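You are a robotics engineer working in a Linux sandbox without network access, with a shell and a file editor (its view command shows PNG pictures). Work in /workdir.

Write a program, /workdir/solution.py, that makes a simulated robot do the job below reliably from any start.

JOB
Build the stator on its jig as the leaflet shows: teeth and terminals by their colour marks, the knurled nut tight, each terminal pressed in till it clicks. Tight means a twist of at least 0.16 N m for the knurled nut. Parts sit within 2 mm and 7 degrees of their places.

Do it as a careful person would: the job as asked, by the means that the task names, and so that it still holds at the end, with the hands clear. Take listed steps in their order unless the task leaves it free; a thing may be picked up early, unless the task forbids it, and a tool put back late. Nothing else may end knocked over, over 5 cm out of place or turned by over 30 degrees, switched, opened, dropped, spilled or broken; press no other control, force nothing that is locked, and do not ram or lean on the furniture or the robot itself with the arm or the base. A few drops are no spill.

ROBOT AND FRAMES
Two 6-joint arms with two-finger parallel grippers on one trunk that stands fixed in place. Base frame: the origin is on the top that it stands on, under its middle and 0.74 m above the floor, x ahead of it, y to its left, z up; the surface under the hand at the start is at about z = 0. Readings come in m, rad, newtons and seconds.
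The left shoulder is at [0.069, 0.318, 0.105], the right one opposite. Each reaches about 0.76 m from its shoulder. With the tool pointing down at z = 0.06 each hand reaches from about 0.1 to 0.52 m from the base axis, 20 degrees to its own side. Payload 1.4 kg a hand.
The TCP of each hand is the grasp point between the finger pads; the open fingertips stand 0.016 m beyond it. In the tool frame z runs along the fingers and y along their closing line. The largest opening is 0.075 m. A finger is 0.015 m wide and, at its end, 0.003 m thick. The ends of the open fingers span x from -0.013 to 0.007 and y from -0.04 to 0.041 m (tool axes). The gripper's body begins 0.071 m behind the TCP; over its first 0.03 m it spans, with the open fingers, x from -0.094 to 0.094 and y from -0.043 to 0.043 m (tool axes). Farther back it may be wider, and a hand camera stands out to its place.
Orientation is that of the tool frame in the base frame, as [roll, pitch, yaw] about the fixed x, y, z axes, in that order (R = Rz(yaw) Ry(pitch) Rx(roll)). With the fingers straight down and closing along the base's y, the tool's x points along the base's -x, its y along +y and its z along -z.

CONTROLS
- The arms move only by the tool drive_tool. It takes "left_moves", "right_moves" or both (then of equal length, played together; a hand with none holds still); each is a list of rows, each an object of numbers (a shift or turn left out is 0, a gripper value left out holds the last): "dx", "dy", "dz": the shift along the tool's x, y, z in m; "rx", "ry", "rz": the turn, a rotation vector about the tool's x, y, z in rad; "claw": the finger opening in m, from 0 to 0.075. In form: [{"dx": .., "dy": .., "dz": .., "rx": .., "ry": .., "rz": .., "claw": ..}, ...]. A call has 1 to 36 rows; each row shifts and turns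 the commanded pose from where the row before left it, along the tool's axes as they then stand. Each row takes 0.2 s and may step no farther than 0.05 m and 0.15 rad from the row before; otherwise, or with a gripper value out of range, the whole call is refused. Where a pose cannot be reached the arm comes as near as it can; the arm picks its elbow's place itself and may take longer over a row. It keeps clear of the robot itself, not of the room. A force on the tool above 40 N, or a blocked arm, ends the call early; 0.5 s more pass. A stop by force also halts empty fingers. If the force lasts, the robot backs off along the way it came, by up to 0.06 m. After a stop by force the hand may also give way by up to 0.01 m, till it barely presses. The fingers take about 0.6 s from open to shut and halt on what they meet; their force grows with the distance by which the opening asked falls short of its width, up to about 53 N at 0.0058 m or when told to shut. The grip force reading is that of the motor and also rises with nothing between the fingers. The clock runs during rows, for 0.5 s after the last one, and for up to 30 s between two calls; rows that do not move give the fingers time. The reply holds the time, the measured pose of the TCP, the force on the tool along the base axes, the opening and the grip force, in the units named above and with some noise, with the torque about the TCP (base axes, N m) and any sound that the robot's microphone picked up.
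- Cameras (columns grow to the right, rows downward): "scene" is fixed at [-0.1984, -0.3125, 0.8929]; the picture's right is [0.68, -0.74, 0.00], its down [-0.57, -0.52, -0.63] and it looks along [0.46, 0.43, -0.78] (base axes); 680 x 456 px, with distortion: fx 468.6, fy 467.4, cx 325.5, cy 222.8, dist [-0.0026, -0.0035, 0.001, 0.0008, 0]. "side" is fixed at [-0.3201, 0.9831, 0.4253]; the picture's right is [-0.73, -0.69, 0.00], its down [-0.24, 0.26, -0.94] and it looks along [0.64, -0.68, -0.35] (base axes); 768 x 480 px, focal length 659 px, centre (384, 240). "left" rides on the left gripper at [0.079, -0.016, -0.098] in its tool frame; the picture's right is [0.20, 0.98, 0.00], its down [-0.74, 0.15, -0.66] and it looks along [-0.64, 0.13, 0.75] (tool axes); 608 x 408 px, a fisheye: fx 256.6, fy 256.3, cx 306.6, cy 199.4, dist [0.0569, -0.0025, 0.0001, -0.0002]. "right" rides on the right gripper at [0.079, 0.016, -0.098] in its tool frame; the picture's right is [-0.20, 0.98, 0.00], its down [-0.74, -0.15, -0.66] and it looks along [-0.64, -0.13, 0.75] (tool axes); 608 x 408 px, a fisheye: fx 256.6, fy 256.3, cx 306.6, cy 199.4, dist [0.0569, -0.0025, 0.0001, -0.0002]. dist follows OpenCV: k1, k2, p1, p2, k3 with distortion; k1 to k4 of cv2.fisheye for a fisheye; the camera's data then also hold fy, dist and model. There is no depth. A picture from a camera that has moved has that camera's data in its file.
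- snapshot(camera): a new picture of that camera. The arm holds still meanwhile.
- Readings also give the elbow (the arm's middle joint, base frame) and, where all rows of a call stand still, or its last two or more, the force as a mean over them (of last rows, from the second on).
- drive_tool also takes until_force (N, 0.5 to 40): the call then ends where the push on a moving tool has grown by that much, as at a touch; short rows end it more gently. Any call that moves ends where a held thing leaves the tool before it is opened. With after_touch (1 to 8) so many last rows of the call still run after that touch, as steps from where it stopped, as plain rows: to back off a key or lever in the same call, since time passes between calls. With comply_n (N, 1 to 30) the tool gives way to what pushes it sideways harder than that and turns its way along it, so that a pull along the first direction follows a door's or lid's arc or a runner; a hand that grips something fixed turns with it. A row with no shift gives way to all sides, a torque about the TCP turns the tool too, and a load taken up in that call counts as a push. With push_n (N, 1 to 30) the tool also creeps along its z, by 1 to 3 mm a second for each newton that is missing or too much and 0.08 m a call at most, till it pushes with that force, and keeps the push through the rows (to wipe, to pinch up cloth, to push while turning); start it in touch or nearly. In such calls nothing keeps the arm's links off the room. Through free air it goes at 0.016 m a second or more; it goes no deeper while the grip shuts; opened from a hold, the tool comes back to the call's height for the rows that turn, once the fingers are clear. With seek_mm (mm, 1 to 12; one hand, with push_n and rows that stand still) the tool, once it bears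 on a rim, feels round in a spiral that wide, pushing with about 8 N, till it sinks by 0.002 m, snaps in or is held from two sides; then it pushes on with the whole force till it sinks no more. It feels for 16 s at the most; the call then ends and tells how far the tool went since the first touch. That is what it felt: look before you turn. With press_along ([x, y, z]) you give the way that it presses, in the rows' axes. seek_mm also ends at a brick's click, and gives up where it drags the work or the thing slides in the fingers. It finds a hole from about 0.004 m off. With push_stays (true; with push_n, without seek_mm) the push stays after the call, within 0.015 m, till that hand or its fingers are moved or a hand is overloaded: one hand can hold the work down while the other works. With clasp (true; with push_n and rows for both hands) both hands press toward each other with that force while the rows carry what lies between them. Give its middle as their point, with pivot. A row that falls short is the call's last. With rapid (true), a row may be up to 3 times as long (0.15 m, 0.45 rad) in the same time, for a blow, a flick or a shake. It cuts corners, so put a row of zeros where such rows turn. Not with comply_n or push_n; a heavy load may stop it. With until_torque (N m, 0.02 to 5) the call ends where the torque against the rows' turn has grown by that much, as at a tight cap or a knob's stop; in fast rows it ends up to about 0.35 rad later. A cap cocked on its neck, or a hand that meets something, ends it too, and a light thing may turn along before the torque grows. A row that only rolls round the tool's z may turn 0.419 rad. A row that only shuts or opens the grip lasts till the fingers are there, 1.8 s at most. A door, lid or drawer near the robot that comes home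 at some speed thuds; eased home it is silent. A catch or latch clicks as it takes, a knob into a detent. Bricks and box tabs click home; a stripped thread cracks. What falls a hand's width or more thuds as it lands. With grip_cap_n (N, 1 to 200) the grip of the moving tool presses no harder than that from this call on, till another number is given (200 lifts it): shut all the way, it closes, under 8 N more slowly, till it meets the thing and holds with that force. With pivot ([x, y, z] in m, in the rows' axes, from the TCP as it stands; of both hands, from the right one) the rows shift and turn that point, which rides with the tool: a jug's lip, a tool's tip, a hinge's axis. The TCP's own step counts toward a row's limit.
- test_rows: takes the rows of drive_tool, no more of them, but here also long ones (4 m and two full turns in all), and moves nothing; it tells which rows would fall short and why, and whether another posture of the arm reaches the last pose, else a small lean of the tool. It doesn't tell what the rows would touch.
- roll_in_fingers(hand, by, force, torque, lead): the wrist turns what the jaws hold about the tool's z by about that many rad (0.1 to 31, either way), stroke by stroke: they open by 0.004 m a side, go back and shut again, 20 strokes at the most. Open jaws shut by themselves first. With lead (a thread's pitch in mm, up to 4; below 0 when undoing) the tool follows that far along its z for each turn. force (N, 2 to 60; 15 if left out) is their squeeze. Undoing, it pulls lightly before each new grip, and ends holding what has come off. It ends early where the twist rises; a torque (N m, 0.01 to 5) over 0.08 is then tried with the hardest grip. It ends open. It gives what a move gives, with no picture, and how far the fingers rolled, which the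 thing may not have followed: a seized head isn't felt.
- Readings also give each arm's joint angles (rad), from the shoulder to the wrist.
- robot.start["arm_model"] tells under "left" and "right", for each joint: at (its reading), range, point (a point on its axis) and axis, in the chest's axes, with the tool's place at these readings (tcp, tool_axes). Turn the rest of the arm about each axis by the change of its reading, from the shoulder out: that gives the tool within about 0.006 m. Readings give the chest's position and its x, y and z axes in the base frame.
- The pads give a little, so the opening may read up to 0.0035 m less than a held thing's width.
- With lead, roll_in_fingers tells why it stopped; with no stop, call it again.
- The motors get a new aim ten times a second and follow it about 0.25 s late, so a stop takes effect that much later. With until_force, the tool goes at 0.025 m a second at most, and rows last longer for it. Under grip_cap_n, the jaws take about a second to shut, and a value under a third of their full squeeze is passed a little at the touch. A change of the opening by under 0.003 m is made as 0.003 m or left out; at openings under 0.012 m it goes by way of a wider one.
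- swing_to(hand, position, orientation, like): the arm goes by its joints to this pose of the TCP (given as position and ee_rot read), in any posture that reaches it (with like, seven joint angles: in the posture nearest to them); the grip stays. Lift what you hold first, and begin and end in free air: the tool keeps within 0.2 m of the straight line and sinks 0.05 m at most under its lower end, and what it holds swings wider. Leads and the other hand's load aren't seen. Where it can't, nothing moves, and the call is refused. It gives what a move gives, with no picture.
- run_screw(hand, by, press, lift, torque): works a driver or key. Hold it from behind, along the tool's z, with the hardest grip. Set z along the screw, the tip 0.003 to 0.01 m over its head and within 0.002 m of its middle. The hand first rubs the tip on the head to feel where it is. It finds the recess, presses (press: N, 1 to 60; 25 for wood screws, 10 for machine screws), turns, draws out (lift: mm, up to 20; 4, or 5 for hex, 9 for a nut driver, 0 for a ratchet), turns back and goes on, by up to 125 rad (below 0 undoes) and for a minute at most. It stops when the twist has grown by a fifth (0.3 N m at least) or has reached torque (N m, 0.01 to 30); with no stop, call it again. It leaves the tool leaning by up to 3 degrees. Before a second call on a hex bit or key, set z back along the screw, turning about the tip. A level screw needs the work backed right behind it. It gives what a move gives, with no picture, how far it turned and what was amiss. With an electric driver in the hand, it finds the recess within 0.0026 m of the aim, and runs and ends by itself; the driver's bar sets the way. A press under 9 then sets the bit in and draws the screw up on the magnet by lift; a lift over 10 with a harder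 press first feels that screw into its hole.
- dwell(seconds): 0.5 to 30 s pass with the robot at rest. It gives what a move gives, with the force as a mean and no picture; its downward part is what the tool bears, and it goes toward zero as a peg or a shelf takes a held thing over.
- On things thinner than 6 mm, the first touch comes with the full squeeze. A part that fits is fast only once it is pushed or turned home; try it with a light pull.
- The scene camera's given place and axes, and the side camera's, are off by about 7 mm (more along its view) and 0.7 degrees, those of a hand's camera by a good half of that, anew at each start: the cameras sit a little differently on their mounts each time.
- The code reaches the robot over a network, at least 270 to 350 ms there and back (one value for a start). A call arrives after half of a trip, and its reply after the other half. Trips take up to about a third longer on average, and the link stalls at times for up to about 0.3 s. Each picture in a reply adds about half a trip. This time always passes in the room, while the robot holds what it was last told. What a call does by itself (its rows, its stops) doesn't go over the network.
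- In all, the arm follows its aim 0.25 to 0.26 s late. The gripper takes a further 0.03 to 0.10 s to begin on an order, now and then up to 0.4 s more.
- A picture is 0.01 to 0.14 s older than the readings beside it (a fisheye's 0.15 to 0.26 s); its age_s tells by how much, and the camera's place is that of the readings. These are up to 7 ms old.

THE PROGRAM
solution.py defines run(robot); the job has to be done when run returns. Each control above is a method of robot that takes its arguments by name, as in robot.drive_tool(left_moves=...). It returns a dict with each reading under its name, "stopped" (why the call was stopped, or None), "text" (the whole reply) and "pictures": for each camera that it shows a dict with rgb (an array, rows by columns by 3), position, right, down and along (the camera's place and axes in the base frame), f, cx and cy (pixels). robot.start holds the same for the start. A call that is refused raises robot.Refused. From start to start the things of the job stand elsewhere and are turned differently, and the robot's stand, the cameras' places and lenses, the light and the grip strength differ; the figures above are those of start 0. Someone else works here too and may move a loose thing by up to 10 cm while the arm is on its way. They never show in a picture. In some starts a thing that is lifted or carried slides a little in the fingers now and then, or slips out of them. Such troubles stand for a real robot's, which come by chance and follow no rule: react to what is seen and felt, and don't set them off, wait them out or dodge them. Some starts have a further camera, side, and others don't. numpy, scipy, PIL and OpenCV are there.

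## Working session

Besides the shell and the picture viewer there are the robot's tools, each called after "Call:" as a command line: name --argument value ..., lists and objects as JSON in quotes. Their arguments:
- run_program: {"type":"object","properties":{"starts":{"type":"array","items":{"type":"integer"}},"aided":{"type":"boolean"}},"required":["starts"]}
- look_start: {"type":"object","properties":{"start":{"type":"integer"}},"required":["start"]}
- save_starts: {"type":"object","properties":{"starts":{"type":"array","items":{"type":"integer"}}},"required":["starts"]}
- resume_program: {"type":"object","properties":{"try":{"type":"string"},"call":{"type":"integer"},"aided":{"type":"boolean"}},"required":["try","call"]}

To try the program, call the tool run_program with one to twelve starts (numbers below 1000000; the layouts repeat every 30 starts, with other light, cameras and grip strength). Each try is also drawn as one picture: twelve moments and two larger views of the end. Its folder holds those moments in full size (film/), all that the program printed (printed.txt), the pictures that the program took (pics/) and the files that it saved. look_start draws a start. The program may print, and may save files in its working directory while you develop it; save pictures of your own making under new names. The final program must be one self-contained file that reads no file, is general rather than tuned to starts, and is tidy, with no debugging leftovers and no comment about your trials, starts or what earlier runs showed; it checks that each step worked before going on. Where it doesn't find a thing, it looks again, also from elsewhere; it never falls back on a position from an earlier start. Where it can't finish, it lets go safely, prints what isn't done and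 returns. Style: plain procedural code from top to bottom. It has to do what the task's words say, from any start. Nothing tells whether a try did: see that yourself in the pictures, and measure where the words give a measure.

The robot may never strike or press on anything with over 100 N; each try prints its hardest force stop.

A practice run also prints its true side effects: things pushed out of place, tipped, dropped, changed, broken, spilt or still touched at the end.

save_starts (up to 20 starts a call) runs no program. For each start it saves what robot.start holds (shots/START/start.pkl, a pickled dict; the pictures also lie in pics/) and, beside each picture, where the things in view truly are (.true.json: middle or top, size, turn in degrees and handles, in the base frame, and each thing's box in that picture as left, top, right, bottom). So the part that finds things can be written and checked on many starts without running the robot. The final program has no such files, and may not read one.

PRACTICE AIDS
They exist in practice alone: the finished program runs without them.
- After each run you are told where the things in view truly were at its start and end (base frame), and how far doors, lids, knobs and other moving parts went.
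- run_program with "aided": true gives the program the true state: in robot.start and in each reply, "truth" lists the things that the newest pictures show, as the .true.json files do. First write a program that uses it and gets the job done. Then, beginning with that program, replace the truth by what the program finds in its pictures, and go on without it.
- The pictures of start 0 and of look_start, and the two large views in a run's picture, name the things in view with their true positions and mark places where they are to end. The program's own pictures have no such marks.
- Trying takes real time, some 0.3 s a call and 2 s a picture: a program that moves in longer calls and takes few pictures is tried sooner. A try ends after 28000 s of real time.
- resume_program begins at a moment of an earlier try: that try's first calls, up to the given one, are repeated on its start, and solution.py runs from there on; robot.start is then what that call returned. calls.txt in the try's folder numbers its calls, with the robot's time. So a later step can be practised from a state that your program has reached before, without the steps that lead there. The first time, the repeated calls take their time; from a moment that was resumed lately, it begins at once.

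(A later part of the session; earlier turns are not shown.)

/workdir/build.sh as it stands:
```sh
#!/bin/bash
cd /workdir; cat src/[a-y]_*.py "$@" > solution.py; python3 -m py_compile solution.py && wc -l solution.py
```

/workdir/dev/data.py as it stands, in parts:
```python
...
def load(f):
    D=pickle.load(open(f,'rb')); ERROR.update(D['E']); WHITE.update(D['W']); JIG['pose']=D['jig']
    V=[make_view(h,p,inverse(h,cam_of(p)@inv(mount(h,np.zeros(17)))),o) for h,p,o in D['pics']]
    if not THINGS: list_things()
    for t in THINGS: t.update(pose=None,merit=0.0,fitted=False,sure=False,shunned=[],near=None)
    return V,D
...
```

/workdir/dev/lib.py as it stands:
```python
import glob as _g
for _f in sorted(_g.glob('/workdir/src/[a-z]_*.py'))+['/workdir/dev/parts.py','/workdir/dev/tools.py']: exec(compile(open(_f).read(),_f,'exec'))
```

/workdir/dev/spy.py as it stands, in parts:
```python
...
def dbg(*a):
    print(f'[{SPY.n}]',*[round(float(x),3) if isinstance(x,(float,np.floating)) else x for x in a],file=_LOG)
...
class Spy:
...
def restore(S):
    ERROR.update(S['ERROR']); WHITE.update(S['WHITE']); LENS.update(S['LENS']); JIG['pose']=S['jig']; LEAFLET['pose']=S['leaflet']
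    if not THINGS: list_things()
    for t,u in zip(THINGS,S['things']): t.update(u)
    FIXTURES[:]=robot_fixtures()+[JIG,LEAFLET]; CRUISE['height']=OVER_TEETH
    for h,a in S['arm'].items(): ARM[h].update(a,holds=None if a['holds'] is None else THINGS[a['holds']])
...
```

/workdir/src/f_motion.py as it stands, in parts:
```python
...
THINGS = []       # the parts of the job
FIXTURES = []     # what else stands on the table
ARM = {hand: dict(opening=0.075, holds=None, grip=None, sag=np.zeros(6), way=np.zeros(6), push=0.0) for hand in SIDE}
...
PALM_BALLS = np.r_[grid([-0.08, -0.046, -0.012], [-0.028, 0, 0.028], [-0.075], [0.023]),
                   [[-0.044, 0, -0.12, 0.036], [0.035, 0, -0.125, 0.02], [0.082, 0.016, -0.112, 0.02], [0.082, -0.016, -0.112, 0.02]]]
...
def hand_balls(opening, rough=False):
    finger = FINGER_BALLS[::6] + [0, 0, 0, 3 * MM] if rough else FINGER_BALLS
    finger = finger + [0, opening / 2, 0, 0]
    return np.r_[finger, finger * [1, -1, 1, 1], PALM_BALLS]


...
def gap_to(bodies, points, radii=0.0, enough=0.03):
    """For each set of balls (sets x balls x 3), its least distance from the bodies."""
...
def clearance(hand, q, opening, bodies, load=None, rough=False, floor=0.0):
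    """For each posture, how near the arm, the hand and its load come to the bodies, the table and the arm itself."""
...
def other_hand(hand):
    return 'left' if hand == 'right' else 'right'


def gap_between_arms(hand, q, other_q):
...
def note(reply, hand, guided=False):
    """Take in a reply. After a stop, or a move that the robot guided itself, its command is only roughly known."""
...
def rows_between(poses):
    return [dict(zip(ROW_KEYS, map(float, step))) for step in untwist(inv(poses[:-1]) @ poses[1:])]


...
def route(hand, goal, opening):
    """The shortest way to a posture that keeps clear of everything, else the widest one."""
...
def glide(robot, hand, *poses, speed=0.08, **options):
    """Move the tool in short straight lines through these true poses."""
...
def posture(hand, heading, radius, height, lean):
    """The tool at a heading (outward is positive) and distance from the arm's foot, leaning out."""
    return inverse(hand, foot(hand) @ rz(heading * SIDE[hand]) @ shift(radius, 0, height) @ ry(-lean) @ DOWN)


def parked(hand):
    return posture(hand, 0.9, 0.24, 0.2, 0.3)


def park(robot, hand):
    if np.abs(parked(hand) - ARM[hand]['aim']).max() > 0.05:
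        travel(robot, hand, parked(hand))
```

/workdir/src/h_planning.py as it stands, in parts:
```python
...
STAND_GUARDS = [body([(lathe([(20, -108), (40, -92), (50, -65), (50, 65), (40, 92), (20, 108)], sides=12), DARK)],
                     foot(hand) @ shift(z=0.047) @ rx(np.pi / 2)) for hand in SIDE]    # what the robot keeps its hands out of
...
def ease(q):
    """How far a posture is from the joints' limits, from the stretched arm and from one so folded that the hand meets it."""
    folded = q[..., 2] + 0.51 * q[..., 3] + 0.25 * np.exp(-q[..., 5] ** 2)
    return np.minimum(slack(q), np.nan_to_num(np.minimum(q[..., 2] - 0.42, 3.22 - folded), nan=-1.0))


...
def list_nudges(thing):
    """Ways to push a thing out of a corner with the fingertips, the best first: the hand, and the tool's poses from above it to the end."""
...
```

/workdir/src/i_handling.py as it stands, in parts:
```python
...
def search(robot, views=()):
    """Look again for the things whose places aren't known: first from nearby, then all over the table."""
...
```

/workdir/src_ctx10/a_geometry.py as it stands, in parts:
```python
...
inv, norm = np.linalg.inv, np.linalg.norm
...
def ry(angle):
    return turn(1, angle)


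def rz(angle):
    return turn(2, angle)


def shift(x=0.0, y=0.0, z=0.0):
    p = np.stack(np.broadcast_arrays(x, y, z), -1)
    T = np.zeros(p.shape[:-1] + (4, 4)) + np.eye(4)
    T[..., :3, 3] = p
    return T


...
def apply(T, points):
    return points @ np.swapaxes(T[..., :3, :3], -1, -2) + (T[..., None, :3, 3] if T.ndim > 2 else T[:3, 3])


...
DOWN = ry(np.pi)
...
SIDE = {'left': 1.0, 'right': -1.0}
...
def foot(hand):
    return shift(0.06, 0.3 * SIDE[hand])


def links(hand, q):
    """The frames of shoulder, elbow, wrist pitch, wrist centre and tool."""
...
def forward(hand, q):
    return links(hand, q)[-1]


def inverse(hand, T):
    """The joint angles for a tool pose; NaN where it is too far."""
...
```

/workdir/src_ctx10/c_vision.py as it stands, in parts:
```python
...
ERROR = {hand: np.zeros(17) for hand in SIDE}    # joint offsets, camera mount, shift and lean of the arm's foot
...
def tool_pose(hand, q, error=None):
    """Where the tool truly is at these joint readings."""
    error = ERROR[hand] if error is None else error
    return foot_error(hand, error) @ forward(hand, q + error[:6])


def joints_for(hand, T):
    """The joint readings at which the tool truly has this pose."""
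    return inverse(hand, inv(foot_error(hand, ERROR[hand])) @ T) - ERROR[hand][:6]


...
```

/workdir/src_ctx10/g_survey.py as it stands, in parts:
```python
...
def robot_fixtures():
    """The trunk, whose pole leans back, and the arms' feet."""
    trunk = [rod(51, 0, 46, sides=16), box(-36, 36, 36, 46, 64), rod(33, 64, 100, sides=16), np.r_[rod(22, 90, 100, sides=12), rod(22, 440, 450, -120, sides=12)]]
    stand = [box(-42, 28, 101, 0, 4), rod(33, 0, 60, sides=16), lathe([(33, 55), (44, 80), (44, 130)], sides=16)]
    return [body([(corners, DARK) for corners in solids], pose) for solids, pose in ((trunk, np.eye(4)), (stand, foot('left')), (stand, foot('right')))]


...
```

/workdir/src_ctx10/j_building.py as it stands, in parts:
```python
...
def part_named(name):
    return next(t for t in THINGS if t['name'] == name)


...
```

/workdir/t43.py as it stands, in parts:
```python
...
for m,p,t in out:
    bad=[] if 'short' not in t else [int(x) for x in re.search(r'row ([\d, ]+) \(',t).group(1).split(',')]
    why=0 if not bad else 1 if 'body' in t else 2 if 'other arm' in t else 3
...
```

```bash
cd /workdir; cat src/c_vision.py; cat dev/showlog.py; grep -h "would fall short" runs/039_start80/debug.txt | head -3
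```

```text
# ---------------------------------------------------------------- pictures

LENS = {}
ERROR = {hand: np.zeros(17) for hand in SIDE}    # joint offsets, camera mount, shift and lean of the arm's foot
WHITE = {hand: np.ones(3, np.float32) for hand in SIDE}


def project(X):
    r = np.hypot(X[..., 0], X[..., 1]) + 1e-12
    angle = np.arctan2(r, X[..., 2])
    k, a2 = LENS['dist'], angle * angle
    scale = angle * (1 + a2 * (k[0] + a2 * (k[1] + a2 * (k[2] + a2 * k[3])))) / r
    return np.stack([LENS['f'] * X[..., 0] * scale + LENS['cx'], LENS['fy'] * X[..., 1] * scale + LENS['cy']], -1)


def unproject(uv):
    x, y = (uv[..., 0] - LENS['cx']) / LENS['f'], (uv[..., 1] - LENS['cy']) / LENS['fy']
    k, bent = LENS['dist'], np.hypot(x, y) + 1e-12
    angle = bent
    for _ in range(8):
        a2 = angle * angle
        angle = bent / (1 + a2 * (k[0] + a2 * (k[1] + a2 * (k[2] + a2 * k[3]))))
    return np.stack([x / bent * np.sin(angle), y / bent * np.sin(angle), np.cos(angle)], -1)


def mount(hand, error=None):
    """The hand camera in the tool frame."""
    s = SIDE[hand]
    T = shift(0.0787, -0.0162 * s, -0.0979)
    axes = np.array([[0.2027 * s, 0.9792, 0], [-0.739, 0.153 * s, -0.656], [-0.6425, 0.133 * s, 0.7545]])
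    T[:3, :3] = Rotation.from_matrix(axes.T).as_matrix()
    return T @ twist((ERROR[hand] if error is None else error)[6:12])


def foot_error(hand, error):
    return foot(hand) @ twist([*error[12:17], 0]) @ inv(foot(hand))


def tool_pose(hand, q, error=None):
    """Where the tool truly is at these joint readings."""
    error = ERROR[hand] if error is None else error
    return foot_error(hand, error) @ forward(hand, q + error[:6])


def joints_for(hand, T):
    """The joint readings at which the tool truly has this pose."""
    return inverse(hand, inv(foot_error(hand, ERROR[hand])) @ T) - ERROR[hand][:6]


def pixels(view, points):
    return project(apply(inv(view['camera']), points))


def sample(image, uv, how=cv2.INTER_LINEAR):
    flat = np.resize(uv.reshape(-1, 2).astype(np.float32), (uv.size // 2048 + 1, 1024, 2))
    values = cv2.remap(image, flat, None, how, borderMode=cv2.BORDER_CONSTANT)
    return values.reshape(-1, *image.shape[2:])[:uv.size // 2].reshape(uv.shape[:-1] + image.shape[2:])


# ---------------------------------------------------------------- fitting a shape to the edges in pictures

def edge_channels():
    """For each pair of materials, the colour direction in which their border shows; zero where only brightness tells."""
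    chroma = TINT - TINT.mean(1, keepdims=True)
    W = chroma[:, None] - chroma[None]
    off_copper = unit(np.cross([1, 1, 1], TINT[COPPER]))
    for a in (RED, YELLOW):
        for b in (COPPER, BRASS):
            W[a, b] = off_copper * np.sign(off_copper @ W[a, b])
            W[b, a] = -W[a, b]
    W[YELLOW, BRASS], W[BRASS, YELLOW] = TINT[YELLOW] - TINT[BRASS], TINT[BRASS] - TINT[YELLOW]
    W[DARK, METAL], W[DARK, BACKGROUND], W[METAL, DARK] = -1, -1, 1
    return unit(W)


CHANNEL = edge_channels()
PIXEL_STEP = 0.25


def outline(model, eye):
    """The visible borders of a shape: points, outward directions, lengths and the materials on both sides."""
    points, along, left, right = model['edges'].transpose(1, 0, 2)
    rays = points - eye
    rim = ((rays * left).sum(1) < 0) != ((rays * right).sum(1) < 0)
    points, along, rays = points[rim], along[rim], rays[rim]
    out = np.cross(along, unit(rays))
    length = norm(out, axis=1)
    out = unit(out) * np.sign((out * (left + right)[rim]).sum(1))[:, None]
    nudge = out * norm(rays, axis=1)[:, None]
    inside, outside = first_hit(model, eye, rays - 0.0002 * nudge)[0], first_hit(model, eye, rays + 0.0016 * nudge)[0]
    inner, outer = model['material'][inside], model['material'][outside]
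    keep = (inside == model['owner'][rim]) & (inner != outer)
    return points[keep], out[keep], length[keep], inner[keep], outer[keep]


def edge_profiles(model, pose, view, spread, pivot, others, slip=0.0):
    """Edge strength across each visible border, and how the border moves with a change of pose about the pivot."""
    to_camera = inv(view['camera']) @ pose
    points, out, length, inner, outer = outline(model, inv(to_camera)[:3, 3])
    X = apply(to_camera, points)
    uv = project(X)
    seen = sample(view['open'], uv) > 0.99
    for other, place in others:
        T = inv(place) @ view['camera']
        seen[seen] = first_hit(other, T[:3, 3], (X[seen] + 0.5 * MM * out[seen] @ to_camera[:3, :3].T) @ T[:3, :3].T)[1] > 0.995
    if seen.sum() < 8:
        return None
    X, uv, out, length = X[seen], uv[seen], out[seen] @ to_camera[:3, :3].T, length[seen]
    across = unit(project(X + 1e-4 * out) - uv)
    pull = np.stack([((project(X + 1e-5 * e) - uv) * across).sum(1) / 1e-5 for e in np.eye(3)], 1)
    frame = inv(view['camera']) @ pivot
    pull, arm = pull @ frame[:3, :3], (X - frame[:3, 3]) @ frame[:3, :3]
    J = np.c_[pull, np.cross(arm, pull)]
    reach = np.ceil(np.clip(2.5 * norm(J * spread, axis=1).max(), 3, 40))
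    offsets = np.arange(-reach - 1, reach + 1.01, PIXEL_STEP)
    colour = sample(view['image'], (uv + slip)[:, None] + offsets[:, None] * across[:, None], cv2.INTER_CUBIC)
    change, channel = colour[:, :-8] - colour[:, 8:], CHANNEL[inner[seen], outer[seen]]
    strength = np.where(channel.any(1)[:, None], np.maximum(np.einsum('nsk,nk->ns', change, channel), 0), np.abs(change.mean(2)))
    weight = np.minimum(length * LENS['f'] / norm(X, axis=1), 4.0)
    return dict(J=J, strength=strength, offsets=offsets[4:-4], weight=weight, uv=uv, across=across)


def edge_score(p, moves, blur, most):
    """The edge strength under the borders, for each of several moves of them (in pixels, across each border)."""
    every = slice(None, None, 1 + len(p['J']) // most)
    soft = cv2.GaussianBlur(np.tanh(p['strength'][every] / 25).astype(np.float32), (25, 1), blur / PIXEL_STEP)
    index = np.clip((moves[0] @ moves[1][every].T - p['offsets'][0]) / PIXEL_STEP + 0.5, 0, soft.shape[1] - 1)
    return soft[np.arange(len(soft)), index.astype(int)] @ p['weight'][every] * every.step


def coarse_step(profiles, spread, room):
    """The change of pose that lays the borders on the strongest edges, by a narrowing random search."""
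    rng = np.random.default_rng(0)
    best, size = np.zeros((1, 6)), 1.2
    for blur in (1.5, 1.0, 0.6, 0.4):
        tries = np.r_[best, best[rng.integers(len(best), size=500)] + size * rng.standard_normal((500, 6))]
        score = -0.004 * ((tries + room) ** 2).sum(1) * sum(p['weight'].sum() for p in profiles)
        score += sum(edge_score(p, (tries * spread, p['J']), blur, 500 // len(profiles)) for p in profiles)
        best, size = tries[np.argsort(-score)[:12]], size * 0.4
    return best[0] * spread


def best_slip(p):
    """The small shift in the picture that makes up for that camera's own error."""
    tries = grid(*[np.arange(-2.5, 2.6, 0.5)] * 2)
    return tries[(edge_score(p, (tries, p['across']), 0.6, 200) - 0.004 * p['weight'].sum() * (tries ** 2).sum(1)).argmax()]


def nearest_edges(p, width):
    """For each border point, the offset of the best edge near it and the trust in that edge."""
    strength, rows = p['strength'], np.arange(len(p['J']))
    peak = (strength[:, 1:-1] >= strength[:, :-2]) & (strength[:, 1:-1] > strength[:, 2:])
    i = (strength[:, 1:-1] * peak * np.exp(-0.5 * (p['offsets'][1:-1] / width) ** 2)).argmax(1) + 1
    a, b, c = strength[rows, i - 1], strength[rows, i], strength[rows, i + 1]
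    offset = p['offsets'][i] + PIXEL_STEP * np.clip(0.5 * (a - c) / np.minimum(a - 2 * b + c, -1e-6), -1, 1)
    return offset, np.clip((b * peak[rows, i - 1] - 4) / 16, 0, 1) / (1 + (offset / (0.6 * width)) ** 2)


def fit(model, pose, views, spread, pivot=None, others=(), search=2):
    """Fit a pose to the pictures. spread: how unsure it is along and about the pivot's axes.
    Gives the pose and the share of its borders that lie on an edge."""
    pivot = shift(*apply(pose, model['skin']).mean(0)) if pivot is None else pivot
    spread, total, slips = np.array(spread, float) + 1e-7, np.zeros(6), np.zeros((len(views), 2))
    stiffness = 1e9 if len(views) == 1 else 2.0
    for stage in ['search'] * search + ['slip'] * (len(views) > 1) + [1.2, 0.8]:
        place = pivot @ twist(total) @ inv(pivot) @ pose
        unsure = spread * (0.4 if total.any() else 1.0) * (stage == 'search')
        profiles = [edge_profiles(model, place, v, unsure, pivot @ shift(*total[:3]), others, slip) for v, slip in zip(views, slips)]
        profiles, seen = [p for p in profiles if p], [i for i, p in enumerate(profiles) if p]
        if not profiles:
            return pose, 0.0
        if stage == 'search':
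            total = total + coarse_step(profiles, unsure, total / spread)
        elif stage == 'slip':
            slips[seen] = [best_slip(p) for p in profiles]
        else:
            found = [nearest_edges(p, stage) for p in profiles]
            firm, now = np.r_[1 / spread ** 2, np.full(2 * len(seen), stiffness)], np.r_[total, slips[seen].ravel()]
            A = np.c_[np.concatenate([p['J'] for p in profiles]), block_diag(*[p['across'] for p in profiles])]
            offset, trust, weight = np.concatenate([(*f, p['weight']) for f, p in zip(found, profiles)], axis=1)
            step = np.zeros(len(now))
            for _ in range(3):
                w = trust * weight / (1 + ((offset - A @ step) / stage) ** 2)
                step = np.linalg.solve(A.T @ (A * w[:, None]) + np.diag(firm), A.T @ (w * offset) - firm * now)
            total, slips[seen] = (now + step)[:6], (now + step)[6:].reshape(-1, 2)
    return pivot @ twist(total) @ inv(pivot) @ pose, trust @ weight / weight.sum()


exec(open('/workdir/dev/lib.py').read())
exec(open('/workdir/dev/spy.py').read().replace("open('debug.txt','w',buffering=1)","sys.stdout"))
class SPY: n=0; last={}
def load_log(run):
    import glob
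    run=glob.glob('/workdir/runs/'+run+'*')[0] if not run.startswith('/') else run
    return {e['n']:e for e in pickle.load(open(run+'/log.pkl','rb'))}
def view_of(e):
    restore(e['state']); h=e['h']; v=make_view(h,e['pic'],read_joints(e['r'],h),e['r'][h+'_grip_width']); ARM[h]['joints']=v['joints']; return v
def overlay(v,scale=1.0,items=None):
    im=cv2.resize(np.clip(v['image'][...,::-1],0,255).astype(np.uint8),None,fx=scale,fy=scale,interpolation=cv2.INTER_CUBIC)
    h=v['hand']
    if items is None:
        items=[(t['model'],v['tool']@ARM[h]['grip'] if t is ARM[h]['holds'] else t['pose']) for t in THINGS if t['pose'] is not None]
    for model,pose in items:
        P=outline(model,(inv(pose)@v['camera'])[:3,3])[0]
        for p in pixels(v,apply(pose,P)):
            x,y=np.round((p+0.5)*scale-0.5).astype(int)
            if 0<=x<im.shape[1] and 0<=y<im.shape[0]: im[y,x]=(0,255,0)
    return im
def sheet(ims,cols,name='v/a.png'):
    while len(ims)%cols: ims.append(ims[0]*0)
    cv2.imwrite(name,np.vstack([np.hstack(ims[i:i+cols]) for i in range(0,len(ims),cols)]))
[69]   call test_rows right {} t None F None w None {'right hand would fall short': "row 11, 12 (row 11: the arm would meet the robot's body; short by 0.017 m and 0.122 rad; another posture of the arm reaches the last pose)"}
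[70]   call test_rows right {} t None F None w None {'right hand would fall short': "row 11, 12 (row 11: the arm would meet the robot's body; short by 0.009 m and 0.087 rad; another posture of the arm reaches the last pose)"}
[71]   call test_rows right {} t None F None w None {'right hand would fall short': "row 11, 12 (row 11: the arm would meet the robot's body; short by 0.013 m and 0.122 rad; another posture of the arm reaches the last pose)"}
```

```bash
cd /workdir; cat > dev/main_probe.py <<'EOF'
def run(robot):
    import re
    robot=Spy(robot); out=[]
    try:
        FIXTURES[:]=robot_fixtures()
        for hand in SIDE: note(robot.start,hand,guided=True)
        for hand in SIDE:
            glide(robot, hand, tool_pose(hand, posture(hand, -ARM[hand]['aim'][0], 0.24, 0.19, 0.2)), speed=0.15, opening=0.03)
        for hand in SIDE: park(robot,hand)
        rng=np.random.default_rng(0); t0=time.time()
        for hand,base,rmin,rmax,count in (('left',foot('left'),0.04,0.17,900),('right',foot('right'),0.04,0.17,300),('left',foot('right'),0.04,0.2,350),('left',np.eye(4),0.06,0.17,350)):
            N=200000
            r=rng.uniform(rmin,rmax,N); a=rng.uniform(-1.45,1.45,N)
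            T=base@shift(r*np.cos(a),r*np.sin(a),rng.uniform(0.008,0.09,N))@rz(rng.uniform(0,7,N))@ry(np.radians(55)*np.sqrt(rng.random(N)))@DOWN@rz(rng.uniform(0,7,N))
            S=shift(0.05*np.cos(a),0.05*np.sin(a),0.04)@T
            q,qs=inverse(hand,T),inverse(hand,S)
            ok=(ease(q)>0.0)&(ease(qs)>0.0)
            q,qs=q[ok][:6000],qs[ok][:6000]
            ok=(clearance(hand,q,0.03,FIXTURES,rough=True,floor=-0.006)>0)&(gap_between_arms(hand,q,parked(other_hand(hand)))>0)
            q,qs=q[ok][:count],qs[ok][:count]
            dbg(hand,len(q))
            todo=list(range(len(q)))
            while todo:
                chain=[todo.pop(0)]
                while todo and len(chain)<14:
                    chain.append(todo.pop(int(norm(q[todo]-q[chain[-1]],axis=1).argmin())))
                path=route(hand,qs[chain[0]],0.03)[0]
                path=path[np.linspace(0,len(path)-1,8).astype(int)[1:-1]]
                P=np.r_[[ARM[hand]['sent']],path,[x for i in chain for x in (qs[i],q[i])]]
                try: text=robot.r.test_rows(**{hand+'_moves':rows_between(forward(hand,P))})['text']
                except robot.Refused as e: dbg('refused',e); continue
                out.append((hand,P[1:],text))
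                if time.time()-t0>900: break
            dbg('done',time.time()-t0)
    except Exception:
        import traceback; dbg(traceback.format_exc())
    pickle.dump(out,open('probe.pkl','wb'))
EOF
./build.sh dev/spy.py dev/main_probe.py
```

```text
2333 solution.py
```

Call:
run_program --starts '[0]'

```text
start 0: the program ran to its end; ended at 64 s after 143 calls; force stops 0; side effects: none; picture: runs/040_start0/film.png
truly, at the start (base frame, m): red wound tooth middle [0.349, 0.102, 0.031], turned -34.0 degrees; red wound tooth middle [0.156, 0.506, 0.031], turned -48.0 degrees; yellow wound tooth middle [0.073, 0.072, 0.031], turned -67.0 degrees; yellow wound tooth middle [0.341, 0.345, 0.031], turned 34.0 degrees; blue wound tooth middle [0.482, 0.086, 0.031], turned 68.0 degrees; blue wound tooth middle [0.455, 0.284, 0.031], turned 31.0 degrees; red wound tooth middle [0.454, 0.381, 0.031], turned 131.0 degrees; red wound tooth middle [0.522, -0.056, 0.031], turned -151.0 degrees; yellow wound tooth middle [0.169, 0.434, 0.031], turned -169.0 degrees; yellow wound tooth middle [0.328, 0.014, 0.031], turned 7.0 degrees; blue wound tooth middle [0.461, 0.336, 0.031], turned -91.0 degrees; blue wound tooth middle [0.411, 0.129, 0.031], turned -113.0 degrees; stator sleeve middle [0.381, 0.62, 0.015], turned 32.0 degrees; centring mandrel middle [0.448, 0.461, 0.041], turned -89.0 degrees; connection board middle [0.417, -0.02, 0.008], turned -85.0 degrees; knurled nut middle [0.341, -0.177, 0.01], turned -69.0 degrees
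truly, at the end (base frame, m): red wound tooth middle [0.349, 0.102, 0.031], turned -34.0 degrees; red wound tooth middle [0.156, 0.506, 0.031], turned -48.0 degrees; yellow wound tooth middle [0.073, 0.072, 0.031], turned -67.0 degrees; yellow wound tooth middle [0.341, 0.345, 0.031], turned 34.0 degrees; blue wound tooth middle [0.482, 0.086, 0.031], turned 68.0 degrees; blue wound tooth middle [0.455, 0.284, 0.031], turned 31.0 degrees; red wound tooth middle [0.454, 0.381, 0.031], turned 131.0 degrees; red wound tooth middle [0.522, -0.056, 0.031], turned -151.0 degrees; yellow wound tooth middle [0.169, 0.434, 0.031], turned -169.0 degrees; yellow wound tooth middle [0.328, 0.014, 0.031], turned 7.0 degrees; blue wound tooth middle [0.461, 0.336, 0.031], turned -91.0 degrees; blue wound tooth middle [0.411, 0.129, 0.031], turned -113.0 degrees; stator sleeve middle [0.381, 0.62, 0.015], turned 32.0 degrees; centring mandrel middle [0.448, 0.461, 0.041], turned -89.0 degrees; connection board middle [0.417, -0.02, 0.008], turned -85.0 degrees; knurled nut middle [0.341, -0.177, 0.01], turned -69.0 degrees
```

```bash
cd /workdir; cat runs/040_start0/debug.txt | tail -12; cat > t77.py <<'EOF'
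exec(open('dev/showlog.py').read())
import re,collections
D=pickle.load(open('runs/040_start0/probe.pkl','rb'))
print(len(D)); 
for d in D[:3]+D[-2:]: print(d[2][:600]); print()
EOF
python3 t77.py
```

```text
[4]    travel left 9.6 (0.4 0.7 -0.5 | -0.3 0.0 -0.1) [ 1.  1.  0.  1.  1. -2.]
[6]    travel right 9.6 (2.3 -1.1 -0.8 | 0.7 0.4 0.1) [ 0. -1.  2.  8.  8.  4.]
[6] left 900
[6] done 63.631
[6] right 300
[6] done 89.58
[6] left 350
[6] done 129.439
[6] left 350
[6] done 154.547
137
every row is in reach

every row is in reach

every row is in reach

every row is in reach

left hand would fall short: row 32, 33, 34 (row 32: the arm would meet the robot's body; short by 0.02 m and 0.0 rad; another posture of the arm reaches the last pose)
```

```bash
cd /workdir; export OMP_NUM_THREADS=1 OPENBLAS_NUM_THREADS=1; cat > t77.py <<'EOF'
exec(open('dev/showlog.py').read())
import re,collections
D=pickle.load(open('runs/040_start0/probe.pkl','rb'))
print(collections.Counter(re.sub(r'[\d.]+(, \d+)*','#',d[2])[:90] for d in D).most_common(12))
print(max(D,key=lambda d:len(d[2]))[2])
rows=[]
for h,P,text in D:
    m=re.search(r'row ([\d, ]+)',text); bad=set(int(x) for x in m.group(1).replace(',',' ').split()) if m else set()
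    if m and len(bad)>6: print(len(P),text[:150])
    for k in range(7,len(P)+1):
        if k not in bad: rows.append((h,P[k-1],0))
        elif k-1 not in bad and k%2==0: rows.append((h,P[k-1],1))
pickle.dump(rows,open('v/probe2.pkl','wb'))
print(len(rows),sum(r[2] for r in rows))
EOF
python3 t77.py
```

```text
[("left hand would fall short: row # (row #: the arm would meet the robot's body; short by # ", 74), ('every row is in reach', 46), ("right hand would fall short: row # (row #: the arm would meet the robot's body; short by #", 12), ('left hand would fall short: row # (row #: the arm would meet the other arm; short by # m a', 5)]
left hand would fall short: row 12, 14, 18, 19, 20, 21, 22, 23, 24, 25, 26, 27, 28, 29, 30, 31, 32, 33, 34 (row 12: the arm would meet the robot's body; short by 0.01 m and 0.0 rad; no clear posture reaches the last pose from here; it does with the tool turned by [-0.262, 0.052, -0.035] rad about the base axes)
34 left hand would fall short: row 8, 10, 14, 18, 28, 30, 34 (row 8: the arm would meet the robot's body; short by 0.012 m and 0.0 rad; no clear posture 
34 left hand would fall short: row 12, 14, 18, 19, 20, 21, 22, 23, 24, 25, 26, 27, 28, 29, 30, 31, 32, 33, 34 (row 12: the arm would meet the robot's bod
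14 left hand would fall short: row 7, 8, 9, 10, 11, 12, 13 (row 7: the arm would meet the robot's body; short by 0.013 m and 0.105 rad; another posture o
34 right hand would fall short: row 12, 13, 14, 18, 20, 21, 22, 23, 24, 25 (row 12: the arm would meet the robot's body; short by 0.029 m and 0.0 rad; an
34 right hand would fall short: row 11, 12, 13, 14, 15, 16, 17, 18, 19, 20, 21, 22, 23, 24, 25, 26, 27, 28, 29, 30, 31, 32, 33, 34 (row 11: the arm would
34 left hand would fall short: row 10, 12, 13, 14, 15, 16, 17, 28, 29, 30, 31 (row 10: the arm would meet the other arm; short by 0.012 m and 0.0 rad; no
34 left hand would fall short: row 19, 20, 21, 22, 23, 24, 25 (row 19: the arm would meet the robot's body; short by 0.079 m and 0.157 rad; another postu
34 left hand would fall short: row 16, 17, 18, 19, 20, 24, 30, 31, 32 (row 16: the arm would meet the robot's body; short by 0.018 m and 0.0 rad; another
34 left hand would fall short: row 8, 9, 10, 11, 12, 15, 16, 17, 18, 19, 20, 21, 22, 23, 24 (row 8: the arm would meet the robot's body; short by 0.028 m
34 left hand would fall short: row 16, 21, 23, 24, 25, 26, 27, 28, 29, 30, 31, 32, 33, 34 (row 16: the arm would meet the robot's body; short by 0.005 m 
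3617 163
```

```bash
cd /workdir; export OMP_NUM_THREADS=1 OPENBLAS_NUM_THREADS=1; cat > t78.py <<'EOF'
exec(open('dev/showlog.py').read())
import re,glob
rows=pickle.load(open('v/probe2.pkl','rb'))
rows+=[(r[0],r[1],int(bool(r[4]))) for r in pickle.load(open('v/probe_rows.pkl','rb')) if r[4]!='way']
bad=np.array([r[2] for r in rows],bool); H=np.array([r[0] for r in rows]); Q=np.array([r[1] for r in rows])
cur=np.zeros(len(rows)); arms=cur.copy(); T=np.zeros((len(rows),4,4)); W=T.copy()
B=hand_balls(0.03,rough=True); F=robot_fixtures(); G=np.zeros((len(rows),5))
M=np.diag([1,-1,1,1.])
for h in SIDE:
    m=H==h; P=apply(forward(h,Q[m]),B[:,:3]); cur[m]=gap_to(STAND_GUARDS,P,B[:,3],0.1); arms[m]=gap_between_arms(h,Q[m],parked(other_hand(h)))
    T[m]=forward(h,Q[m]) if h=='left' else M@forward(h,Q[m])@M
    nf=len(B)-len(PALM_BALLS)
    G[m,0]=gap_to(STAND_GUARDS,P[:,:nf],B[:nf,3],0.1); G[m,1]=gap_to(STAND_GUARDS,P[:,nf:],B[nf:,3],0.1); G[m,2]=gap_to(F[:1],P,B[:,3],0.1); G[m,3]=gap_to(F[1:],P,B[:,3],0.1)
    G[m,4]=clearance(h,Q[m],0.03,[],rough=True,floor=-1)
pickle.dump((T,bad,arms,Q,H,G),open('v/probe3.pkl','wb'))
if __name__=='__main__':
    for lo,hi in zip(range(-25,45,5),range(-20,50,5)):
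        m=(cur*1e3>=lo)&(cur*1e3<hi)&(arms>0.025); print(lo,hi,m.sum(),bad[m].sum())
    for i in np.nonzero(bad&(cur>0.008))[0]: print(H[i],T[i,:3,3].round(3),T[i,:3,2].round(2),T[i,:3,0].round(2),(G[i]*1e3).round(),round(arms[i]*1e3))
EOF
python3 t78.py
```

```text
-25 -20 18 18
-20 -15 21 18
-15 -10 34 29
-10 -5 41 24
-5 0 74 20
0 5 82 5
5 10 95 4
10 15 103 1
15 20 153 4
20 25 150 5
25 30 181 5
30 35 161 7
35 40 185 2
40 45 186 2
left [0.094 0.447 0.054] [-0.03  0.02 -1.  ] [-0.3  -0.95 -0.01] [ 33.  50. 100.  15.   6.] 448
left [0.087 0.455 0.054] [ 0.05  0.11 -0.99] [-0.43 -0.9  -0.12] [ 35.  40. 100.   5.   6.] 425
left [0.216 0.353 0.077] [ 0.28  0.09 -0.96] [-0.96 -0.03 -0.28] [ 92.  53. 100.  10.   4.] 477
left [0.224 0.331 0.046] [ 0.14  0.   -0.99] [-0.99  0.03 -0.14] [ 99.  50. 100.   5.   4.] 489
left [0.175 0.191 0.07 ] [-0.18 -0.5  -0.85] [-0.72  0.65 -0.23] [ 60.  54. 100.   4.   7.] 409
left [0.146 0.256 0.028] [-0.44 -0.28 -0.85] [-0.67  0.74  0.1 ] [ 15.  48. 100.  16.  14.] 456
left [0.193 0.342 0.044] [ 0.11 -0.43 -0.89] [-0.98 -0.21 -0.02] [ 65.  31. 100.   9.   7.] 486
left [0.159 0.216 0.043] [-0.07 -0.01 -1.  ] [-0.42  0.91  0.02] [ 27.  48. 100.   8.   1.] 383
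left [0.161 0.247 0.029] [-0.11  0.19 -0.98] [-0.33  0.92  0.22] [ 23.  35. 100.   8.   6.] 391
left [0.159 0.332 0.081] [ 0.03  0.   -1.  ] [0.16 0.99 0.01] [ 29.  50. 100.   2.   2.] 482
left [0.124 0.158 0.061] [-0.17 -0.34 -0.93] [-0.09  0.94 -0.33] [33. 43. 73.  3.  1.] 337
left [0.107 0.177 0.077] [-0.44 -0.33 -0.84] [-0.28  0.93 -0.22] [19. 59. 84. 10.  1.] 357
left [0.083 0.142 0.064] [ 0.17 -0.3  -0.94] [ 0.53  0.83 -0.17] [22. 35. 42.  0.  6.] 317
left [0.215 0.252 0.074] [ 0.34  0.44 -0.83] [-0.73  0.68  0.07] [ 71.  56. 100.  13.   2.] 364
left [0.207 0.312 0.019] [ 0.1   0.22 -0.97] [-0.76  0.64  0.07] [ 62.  36. 100.   6.   1.] 476
left [0.149 0.395 0.046] [ 0.2  -0.32 -0.93] [-0.82 -0.57  0.02] [ 29.  38. 100.   8.   5.] 476
left [0.193 0.267 0.082] [ 0.11 -0.43 -0.89] [-0.8   0.5  -0.34] [ 66.  51. 100.   8.  13.] 481
right [0.186 0.248 0.021] [ 0.2   0.57 -0.8 ] [-0.57  0.73  0.38] [ 37.  29. 100.  12.   0.] 329
right [0.119 0.404 0.074] [ 0.2   0.06 -0.98] [-0.87 -0.44 -0.21] [ 18.  51. 100.  17.   6.] 385
right [0.125 0.173 0.043] [-0.26 -0.06 -0.96] [-0.33  0.94  0.03] [27. 54. 76.  9.  4.] 339
right [0.211 0.329 0.027] [ 0.05  0.25 -0.97] [-0.87  0.48  0.08] [ 74.  44. 100.   9.   5.] 493
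right [0.138 0.149 0.043] [ 0.31  0.54 -0.78] [ 0.94 -0.05  0.34] [32. 39. 22. 37. 30.] 227
left [ 0.115 -0.207  0.083] [ 0.51 -0.16 -0.84] [-0.86 -0.04 -0.51] [ 10.  40. 100.  16.  30.] 3
left [0.073 0.04  0.066] [ 0.52 -0.48 -0.7 ] [-0.42  0.57 -0.7 ] [96. 50.  2. 62. 30.] 238
left [ 0.074 -0.147  0.016] [ 0.53 -0.22 -0.82] [ 0.75 -0.31  0.58] [14. 28.  6. 26. 30.] 89
left [-0.006 -0.095  0.043] [ 0.38  0.05 -0.92] [0.92 0.12 0.38] [78. 89. 16. 68. 30.] 135
left [0.11  0.431 0.046] [-0.07 -0.06 -1.  ] [-0.76 -0.64  0.09] [ 21.  50. 100.  15.   8.] 464
left [0.035 0.144 0.036] [ 0.09  0.12 -0.99] [0.6  0.79 0.15] [31. 50. -0. 32. 22.] 285
left [-0.012 -0.205  0.032] [ 0.65 -0.34 -0.68] [ 0.6  -0.31  0.73] [16. 69. 71. 11. 30.] 55
left [0.15  0.19  0.046] [ 0.01 -0.06 -1.  ] [-0.17  0.98 -0.07] [23. 41. 76.  2.  8.] 353
left [ 0.018 -0.129  0.039] [ 0.16  0.08 -0.98] [0.88 0.44 0.18] [35. 37. 42. 39. 30.] 69
right [ 0.086 -0.108  0.018] [ 0.2  -0.05 -0.98] [ 0.94 -0.25  0.21] [43. 41. -2. 56. 30.] 106
right [-0.01  -0.117  0.042] [ 0.09  0.02 -1.  ] [0.97 0.22 0.09] [59. 65. 35. 52. 30.] 104
right [0.055 0.047 0.034] [-0.4  -0.1  -0.91] [-0.89 -0.22  0.41] [89. 85.  2. 77. 30.] 261
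right [0.097 0.128 0.059] [ 0.34  0.31 -0.89] [0.65 0.6  0.46] [40. 68. -3. 47. 30.] 228
right [-0.01  -0.139  0.025] [ 0.54 -0.3  -0.78] [-0.69  0.38 -0.62] [47. 57. 27. 35. 30.] 84
right [-0.011 -0.091  0.024] [-0.06  0.03 -1.  ] [ 0.91 -0.4  -0.07] [83. 59.  6. 65. 30.] 117
right [0.061 0.146 0.046] [ 0.25  0.31 -0.92] [0.58 0.71 0.4 ] [23. 60. -4. 30. 30.] 246
```

```bash
cd /workdir; export OMP_NUM_THREADS=1 OPENBLAS_NUM_THREADS=1; cat > t79.py <<'EOF'
exec(open('dev/showlog.py').read())
from scipy.optimize import differential_evolution as de, minimize
T,bad,arms,Q,H,G=pickle.load(open('v/probe3.pkl','rb'))
keep=(arms>0.02)&(T[:,0,3]>0.02); T,bad,Q,G=T[keep],bad[keep],Q[keep],G[keep]
B=hand_balls(0.03,True); nf=len(B)-len(PALM_BALLS)
P=apply(T,B[:,:3]); R=B[:,3]
fr=links('left',Q); up0=fr[0][:,:3,3]; up1=fr[1][:,:3,3]
def seg(P,a,b):
    d=b-a; t=np.clip(((P-a)*d).sum(-1)/(d*d).sum(-1),0,1); return norm(P-a-t[...,None]*d,axis=-1)
groups=[slice(0,nf),slice(nf,nf+9),slice(nf+9,nf+10),slice(nf+10,nf+11),slice(nf+11,nf+13)]
names=['finger','palm','wrist','bracket','camera']
Pa=P.copy(); Pa[...,1]=np.abs(Pa[...,1])
parts=dict(stand=seg(Pa,np.array([0.06,0.3-0.062,0.047]),np.array([0.06,0.3+0.062,0.047]))-0.05,
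  column=seg(Pa,np.array([0.06,0.3,0.0]),np.array([0.06,0.3,0.105]))-0.044, upper=seg(P,up0[:,None],up1[:,None])-0.04,
  trunk=seg(P,np.array([0,0,0.0]),np.array([0,0,0.09]))-0.036)
Fe=np.array([(parts[k]-R)[:,g].min(1) for k in parts for g in groups]).T; lab=[k+':'+n for k in parts for n in names]
def loss(x): 
    g=(Fe-x).min(1); return (2*bad*np.logaddexp(0,np.minimum(g,0.015)/0.002)+~bad*np.logaddexp(0,-np.maximum(g,-0.015)/0.002)).sum()
x=np.full(len(lab),0.0)
for it in range(6):
    for i in range(len(x)):
        c=np.arange(-0.03,0.05,0.001); l=[]
        for v in c: x[i]=v; l.append(loss(x))
        x[i]=c[np.argmin(l)]
g=(Fe-x).min(1); print(loss(x),'missed',(bad&(g>0)).sum(),'of',bad.sum(),'false',(~bad&(g<0)).sum(),'of',(~bad).sum())
act=(Fe-x).argmin(1)
for i,n in enumerate(lab): print(n,round(x[i]*1e3),((act==i)&(g<0)&bad).sum(),((act==i)&(g<0)&~bad).sum())
print(np.sort(g[bad&(g>0)]*1e3).round())
EOF
python3 t79.py
```

```text
330.79364093738076 missed 35 of 172 false 56 of 3986
stand:finger -6 91 20
stand:palm -4 19 6
stand:wrist 17 2 0
stand:bracket 12 1 0
stand:camera -30 2 0
column:finger -30 0 0
column:palm -30 0 0
column:wrist -30 0 0
column:bracket -30 0 0
column:camera -30 0 0
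upper:finger 4 5 1
upper:palm -30 0 0
upper:wrist -30 0 0
upper:bracket -30 0 0
upper:camera 0 14 26
trunk:finger -30 0 0
trunk:palm -2 3 3
trunk:wrist -30 0 0
trunk:bracket -30 0 0
trunk:camera -30 0 0
[ 0.  0.  0.  0.  0.  0.  1.  1.  1.  1.  1.  2.  2.  2.  2.  3.  3.  3.  3.  3.  3.  3.  3.  4.  4.  4.  5.  6.  6.  7.  7. 10. 21. 38. 46.]
```

```bash
cd /workdir; export OMP_NUM_THREADS=1 OPENBLAS_NUM_THREADS=1; cat > t80.py <<'EOF'
exec(open('dev/showlog.py').read())
def seg(P,a,b):
    d=b-a; t=np.clip(((P-a)*d).sum(-1)/(d*d).sum(-1),0,1); return norm(P-a-t[...,None]*d,axis=-1)
def feats(h,Q):
    B=hand_balls(0.03,True); nf=len(B)-len(PALM_BALLS); fr=links(h,Q); P=apply(fr[-1],B[:,:3]); R=B[:,3]
    groups=[slice(0,nf),slice(nf,nf+9),slice(nf+9,nf+10),slice(nf+10,nf+11),slice(nf+11,nf+13)]
    Pa=P.copy(); Pa[...,1]=np.abs(Pa[...,1])
    parts=dict(stand=seg(Pa,np.array([0.06,0.3-0.062,0.047]),np.array([0.06,0.3+0.062,0.047]))-0.05,
      column=seg(Pa,np.array([0.06,0.3,0.0]),np.array([0.06,0.3,0.105]))-0.044, upper=seg(P,fr[0][:,None,:3,3],fr[1][:,None,:3,3])-0.04)
    return np.array([(parts[k]-R)[:,g].min(1) for k in parts for g in groups]).T
restore(pickle.load(open('runs/039_start80/ck_68.pkl','rb')))
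t=part_named('terminal') if 0 else [t for t in THINGS if t['name']=='blue terminal'][0]
print({h:ERROR[h][:6].round(3) for h in SIDE})
for h,tools in list_nudges(t)[:10]:
    q=joints_for(h,tools); print(h,forward(h,q)[:2,:3,3].round(3).tolist(),tools[0,:3,2].round(2),q[0].round(2)); print((feats(h,q[:2])*1e3).round().astype(int))
EOF
python3 t80.py
```

```text
{'left': array([ 0.005,  0.011, -0.01 ,  0.059, -0.021, -0.033]), 'right': array([-0.004,  0.012,  0.003,  0.085,  0.031, -0.024])}
[0] nudges [(np.float64(0.9), 'r'), (np.float64(1.0), 'r'), (np.float64(1.3), 'r'), (np.float64(1.3), 'r'), (np.float64(1.6), 'r'), (np.float64(1.6), 'r'), (np.float64(1.7), 'r'), (np.float64(1.7), 'r')] 69
right [[0.136, -0.275, 0.029], [0.136, -0.274, 0.004]] [-0.66 -0.38 -0.64] [ 0.62  0.15  2.37  1.4   1.45 -1.52]
[[  3  29  68 116 120  10  45  86 112 114  25  29  67  95 101]
 [  4  17  58 108 112  10  45  86 111 113  35  34  69  97 103]]
right [[0.137, -0.305, 0.033], [0.137, -0.304, 0.008]] [-0.56  0.32 -0.77] [-0.14 -0.01  2.41  1.34  1.29 -1.26]
[[ 4 46 94 78 51  8 35 82 82 71  9 19 64 67 60]
 [10 35 84 65 36  7 34 80 80 69 18 21 63 66 60]]
right [[0.136, -0.27, 0.033], [0.136, -0.269, 0.008]] [-0.38 -0.66 -0.64] [ 0.56 -0.02  2.41  1.46  1.89  2.02]
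[[  3  29  78  73  60  11  35  74 108 115  19  18  54  93 104]
 [  5  16  65  65  56  11  34  70 109 115  21  18  53  96 110]]
right [[0.142, -0.285, 0.029], [0.142, -0.284, 0.004]] [-0.77  0.   -0.64] [ 0.24  0.2   2.33  1.4   1.34 -1.42]
[[  7  56  97 114  94  12  52  98 109 103  27  35  77  91  89]
 [ 18  48  89 106  85  12  52  98 109 102  36  40  80  94  91]]
right [[0.134, -0.315, 0.034], [0.134, -0.315, 0.009]] [-0.32  0.56 -0.77] [-0.51 -0.05  2.44  1.31  1.2  -1.13]
[[ 6 39 80 49 25 12 31 78 65 47  7 16 61 49 37]
 [ 7 27 69 33  5 11 31 76 62 44 16 17 60 48 36]]
right [[0.133, -0.352, 0.03], [0.133, -0.351, 0.005]] [-0.56  0.32 -0.77] [-0.72  0.16  2.33  1.27  1.67  0.65]
[[  1  34  80  95  87  22  62 109  86  58  33  46  90  58  24]
 [  6  24  72  81  69  21  62 108  81  48  44  50  93  59  25]]
right [[0.143, -0.354, 0.032], [0.142, -0.354, 0.007]] [-0.56  0.32 -0.77] [-0.37  0.06  2.35  1.36  1.44 -1.44]
[[ 10  50  98  94  79  28  54  96 116 114  34  38  77  98 100]
 [ 16  40  88  82  67  28  54  94 113 111  40  40  77  98 100]]
right [[0.142, -0.363, 0.031], [0.142, -0.363, 0.006]] [-0.56  0.32 -0.77] [-0.81  0.08  2.32  1.35  1.73  1.37]
[[  8  38  77 115 120  33  60 103 117 110  37  43  83  98  96]
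 [ 12  26  66 104 111  32  59 101 114 108  44  45  84  99  97]]
right [[0.142, -0.362, 0.027], [0.142, -0.362, 0.002]] [-0.66  0.38 -0.64] [-0.78  0.27  2.26  1.41  1.74  1.43]
[[  9  44  83 121 128  32  72 116 131 124  47  53  92 109 107]
 [ 16  35  74 113 120  32  71 115 130 123  55  59  96 113 110]]
right [[0.134, -0.354, 0.027], [0.134, -0.354, 0.002]] [-0.66  0.38 -0.64] [-0.78  0.23  2.3   1.4   1.74  1.43]
[[  1  34  73 112 120  21  60 105 120 115  36  43  83 100  99]
 [  6  24  64 104 112  20  60 104 119 114  44  48  86 103 102]]
```

```bash
cd /workdir; python3 - <<'EOF'
s=open('dev/main_probe.py').read()
s=s.replace("(('left',foot('left'),0.04,0.17,900),('right',foot('right'),0.04,0.17,300),('left',foot('right'),0.04,0.2,350),('left',np.eye(4),0.06,0.17,350))","(('left',foot('left'),0.05,0.11,1000),('right',foot('right'),0.05,0.2,1000))")
s=s.replace("rng.uniform(0.008,0.09,N)","rng.uniform(0.008,0.15,N)").replace("0.05*np.sin(a),0.04)","0.05*np.sin(a),0.01)").replace("N=200000","N=600000")
s=s.replace("q[ok][:6000],qs[ok][:6000]","q[ok][:12000],qs[ok][:12000]")
s=s.replace("ok=(clearance(hand,q,0.03,FIXTURES,rough=True,floor=-0.006)>0)&","c=clearance(hand,q,0.03,FIXTURES,rough=True,floor=-0.03); ok=(c>-0.004)&(c<0.022)&(gap_to(STAND_GUARDS,apply(forward(hand,q),hand_balls(0.03,True)[:,:3]),hand_balls(0.03,True)[:,3])>0)&")
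s=s.replace("len(chain)<14","len(chain)<10")
open('dev/main_probe.py','w').write(s)
EOF
./build.sh dev/spy.py dev/main_probe.py
```

```text
2333 solution.py
```

Call:
run_program --starts '[0]'

```text
start 0: the program ran to its end; ended at 88 s after 206 calls; force stops 0; side effects: none; picture: runs/041_start0/film.png
truly, at the start (base frame, m): red wound tooth middle [0.349, 0.102, 0.031], turned -34.0 degrees; red wound tooth middle [0.156, 0.506, 0.031], turned -48.0 degrees; yellow wound tooth middle [0.073, 0.072, 0.031], turned -67.0 degrees; yellow wound tooth middle [0.341, 0.345, 0.031], turned 34.0 degrees; blue wound tooth middle [0.482, 0.086, 0.031], turned 68.0 degrees; blue wound tooth middle [0.455, 0.284, 0.031], turned 31.0 degrees; red wound tooth middle [0.454, 0.381, 0.031], turned 131.0 degrees; red wound tooth middle [0.522, -0.056, 0.031], turned -151.0 degrees; yellow wound tooth middle [0.169, 0.434, 0.031], turned -169.0 degrees; yellow wound tooth middle [0.328, 0.014, 0.031], turned 7.0 degrees; blue wound tooth middle [0.461, 0.336, 0.031], turned -91.0 degrees; blue wound tooth middle [0.411, 0.129, 0.031], turned -113.0 degrees; stator sleeve middle [0.381, 0.62, 0.015], turned 32.0 degrees; centring mandrel middle [0.448, 0.461, 0.041], turned -89.0 degrees; connection board middle [0.417, -0.02, 0.008], turned -85.0 degrees; knurled nut middle [0.341, -0.177, 0.01], turned -69.0 degrees
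truly, at the end (base frame, m): red wound tooth middle [0.349, 0.102, 0.031], turned -34.0 degrees; red wound tooth middle [0.156, 0.506, 0.031], turned -48.0 degrees; yellow wound tooth middle [0.073, 0.072, 0.031], turned -67.0 degrees; yellow wound tooth middle [0.341, 0.345, 0.031], turned 34.0 degrees; blue wound tooth middle [0.482, 0.086, 0.031], turned 68.0 degrees; blue wound tooth middle [0.455, 0.284, 0.031], turned 31.0 degrees; red wound tooth middle [0.454, 0.381, 0.031], turned 131.0 degrees; red wound tooth middle [0.522, -0.056, 0.031], turned -151.0 degrees; yellow wound tooth middle [0.169, 0.434, 0.031], turned -169.0 degrees; yellow wound tooth middle [0.328, 0.014, 0.031], turned 7.0 degrees; blue wound tooth middle [0.461, 0.336, 0.031], turned -91.0 degrees; blue wound tooth middle [0.411, 0.129, 0.031], turned -113.0 degrees; stator sleeve middle [0.381, 0.62, 0.015], turned 32.0 degrees; centring mandrel middle [0.448, 0.461, 0.041], turned -89.0 degrees; connection board middle [0.417, -0.02, 0.008], turned -85.0 degrees; knurled nut middle [0.341, -0.177, 0.01], turned -69.0 degrees
```

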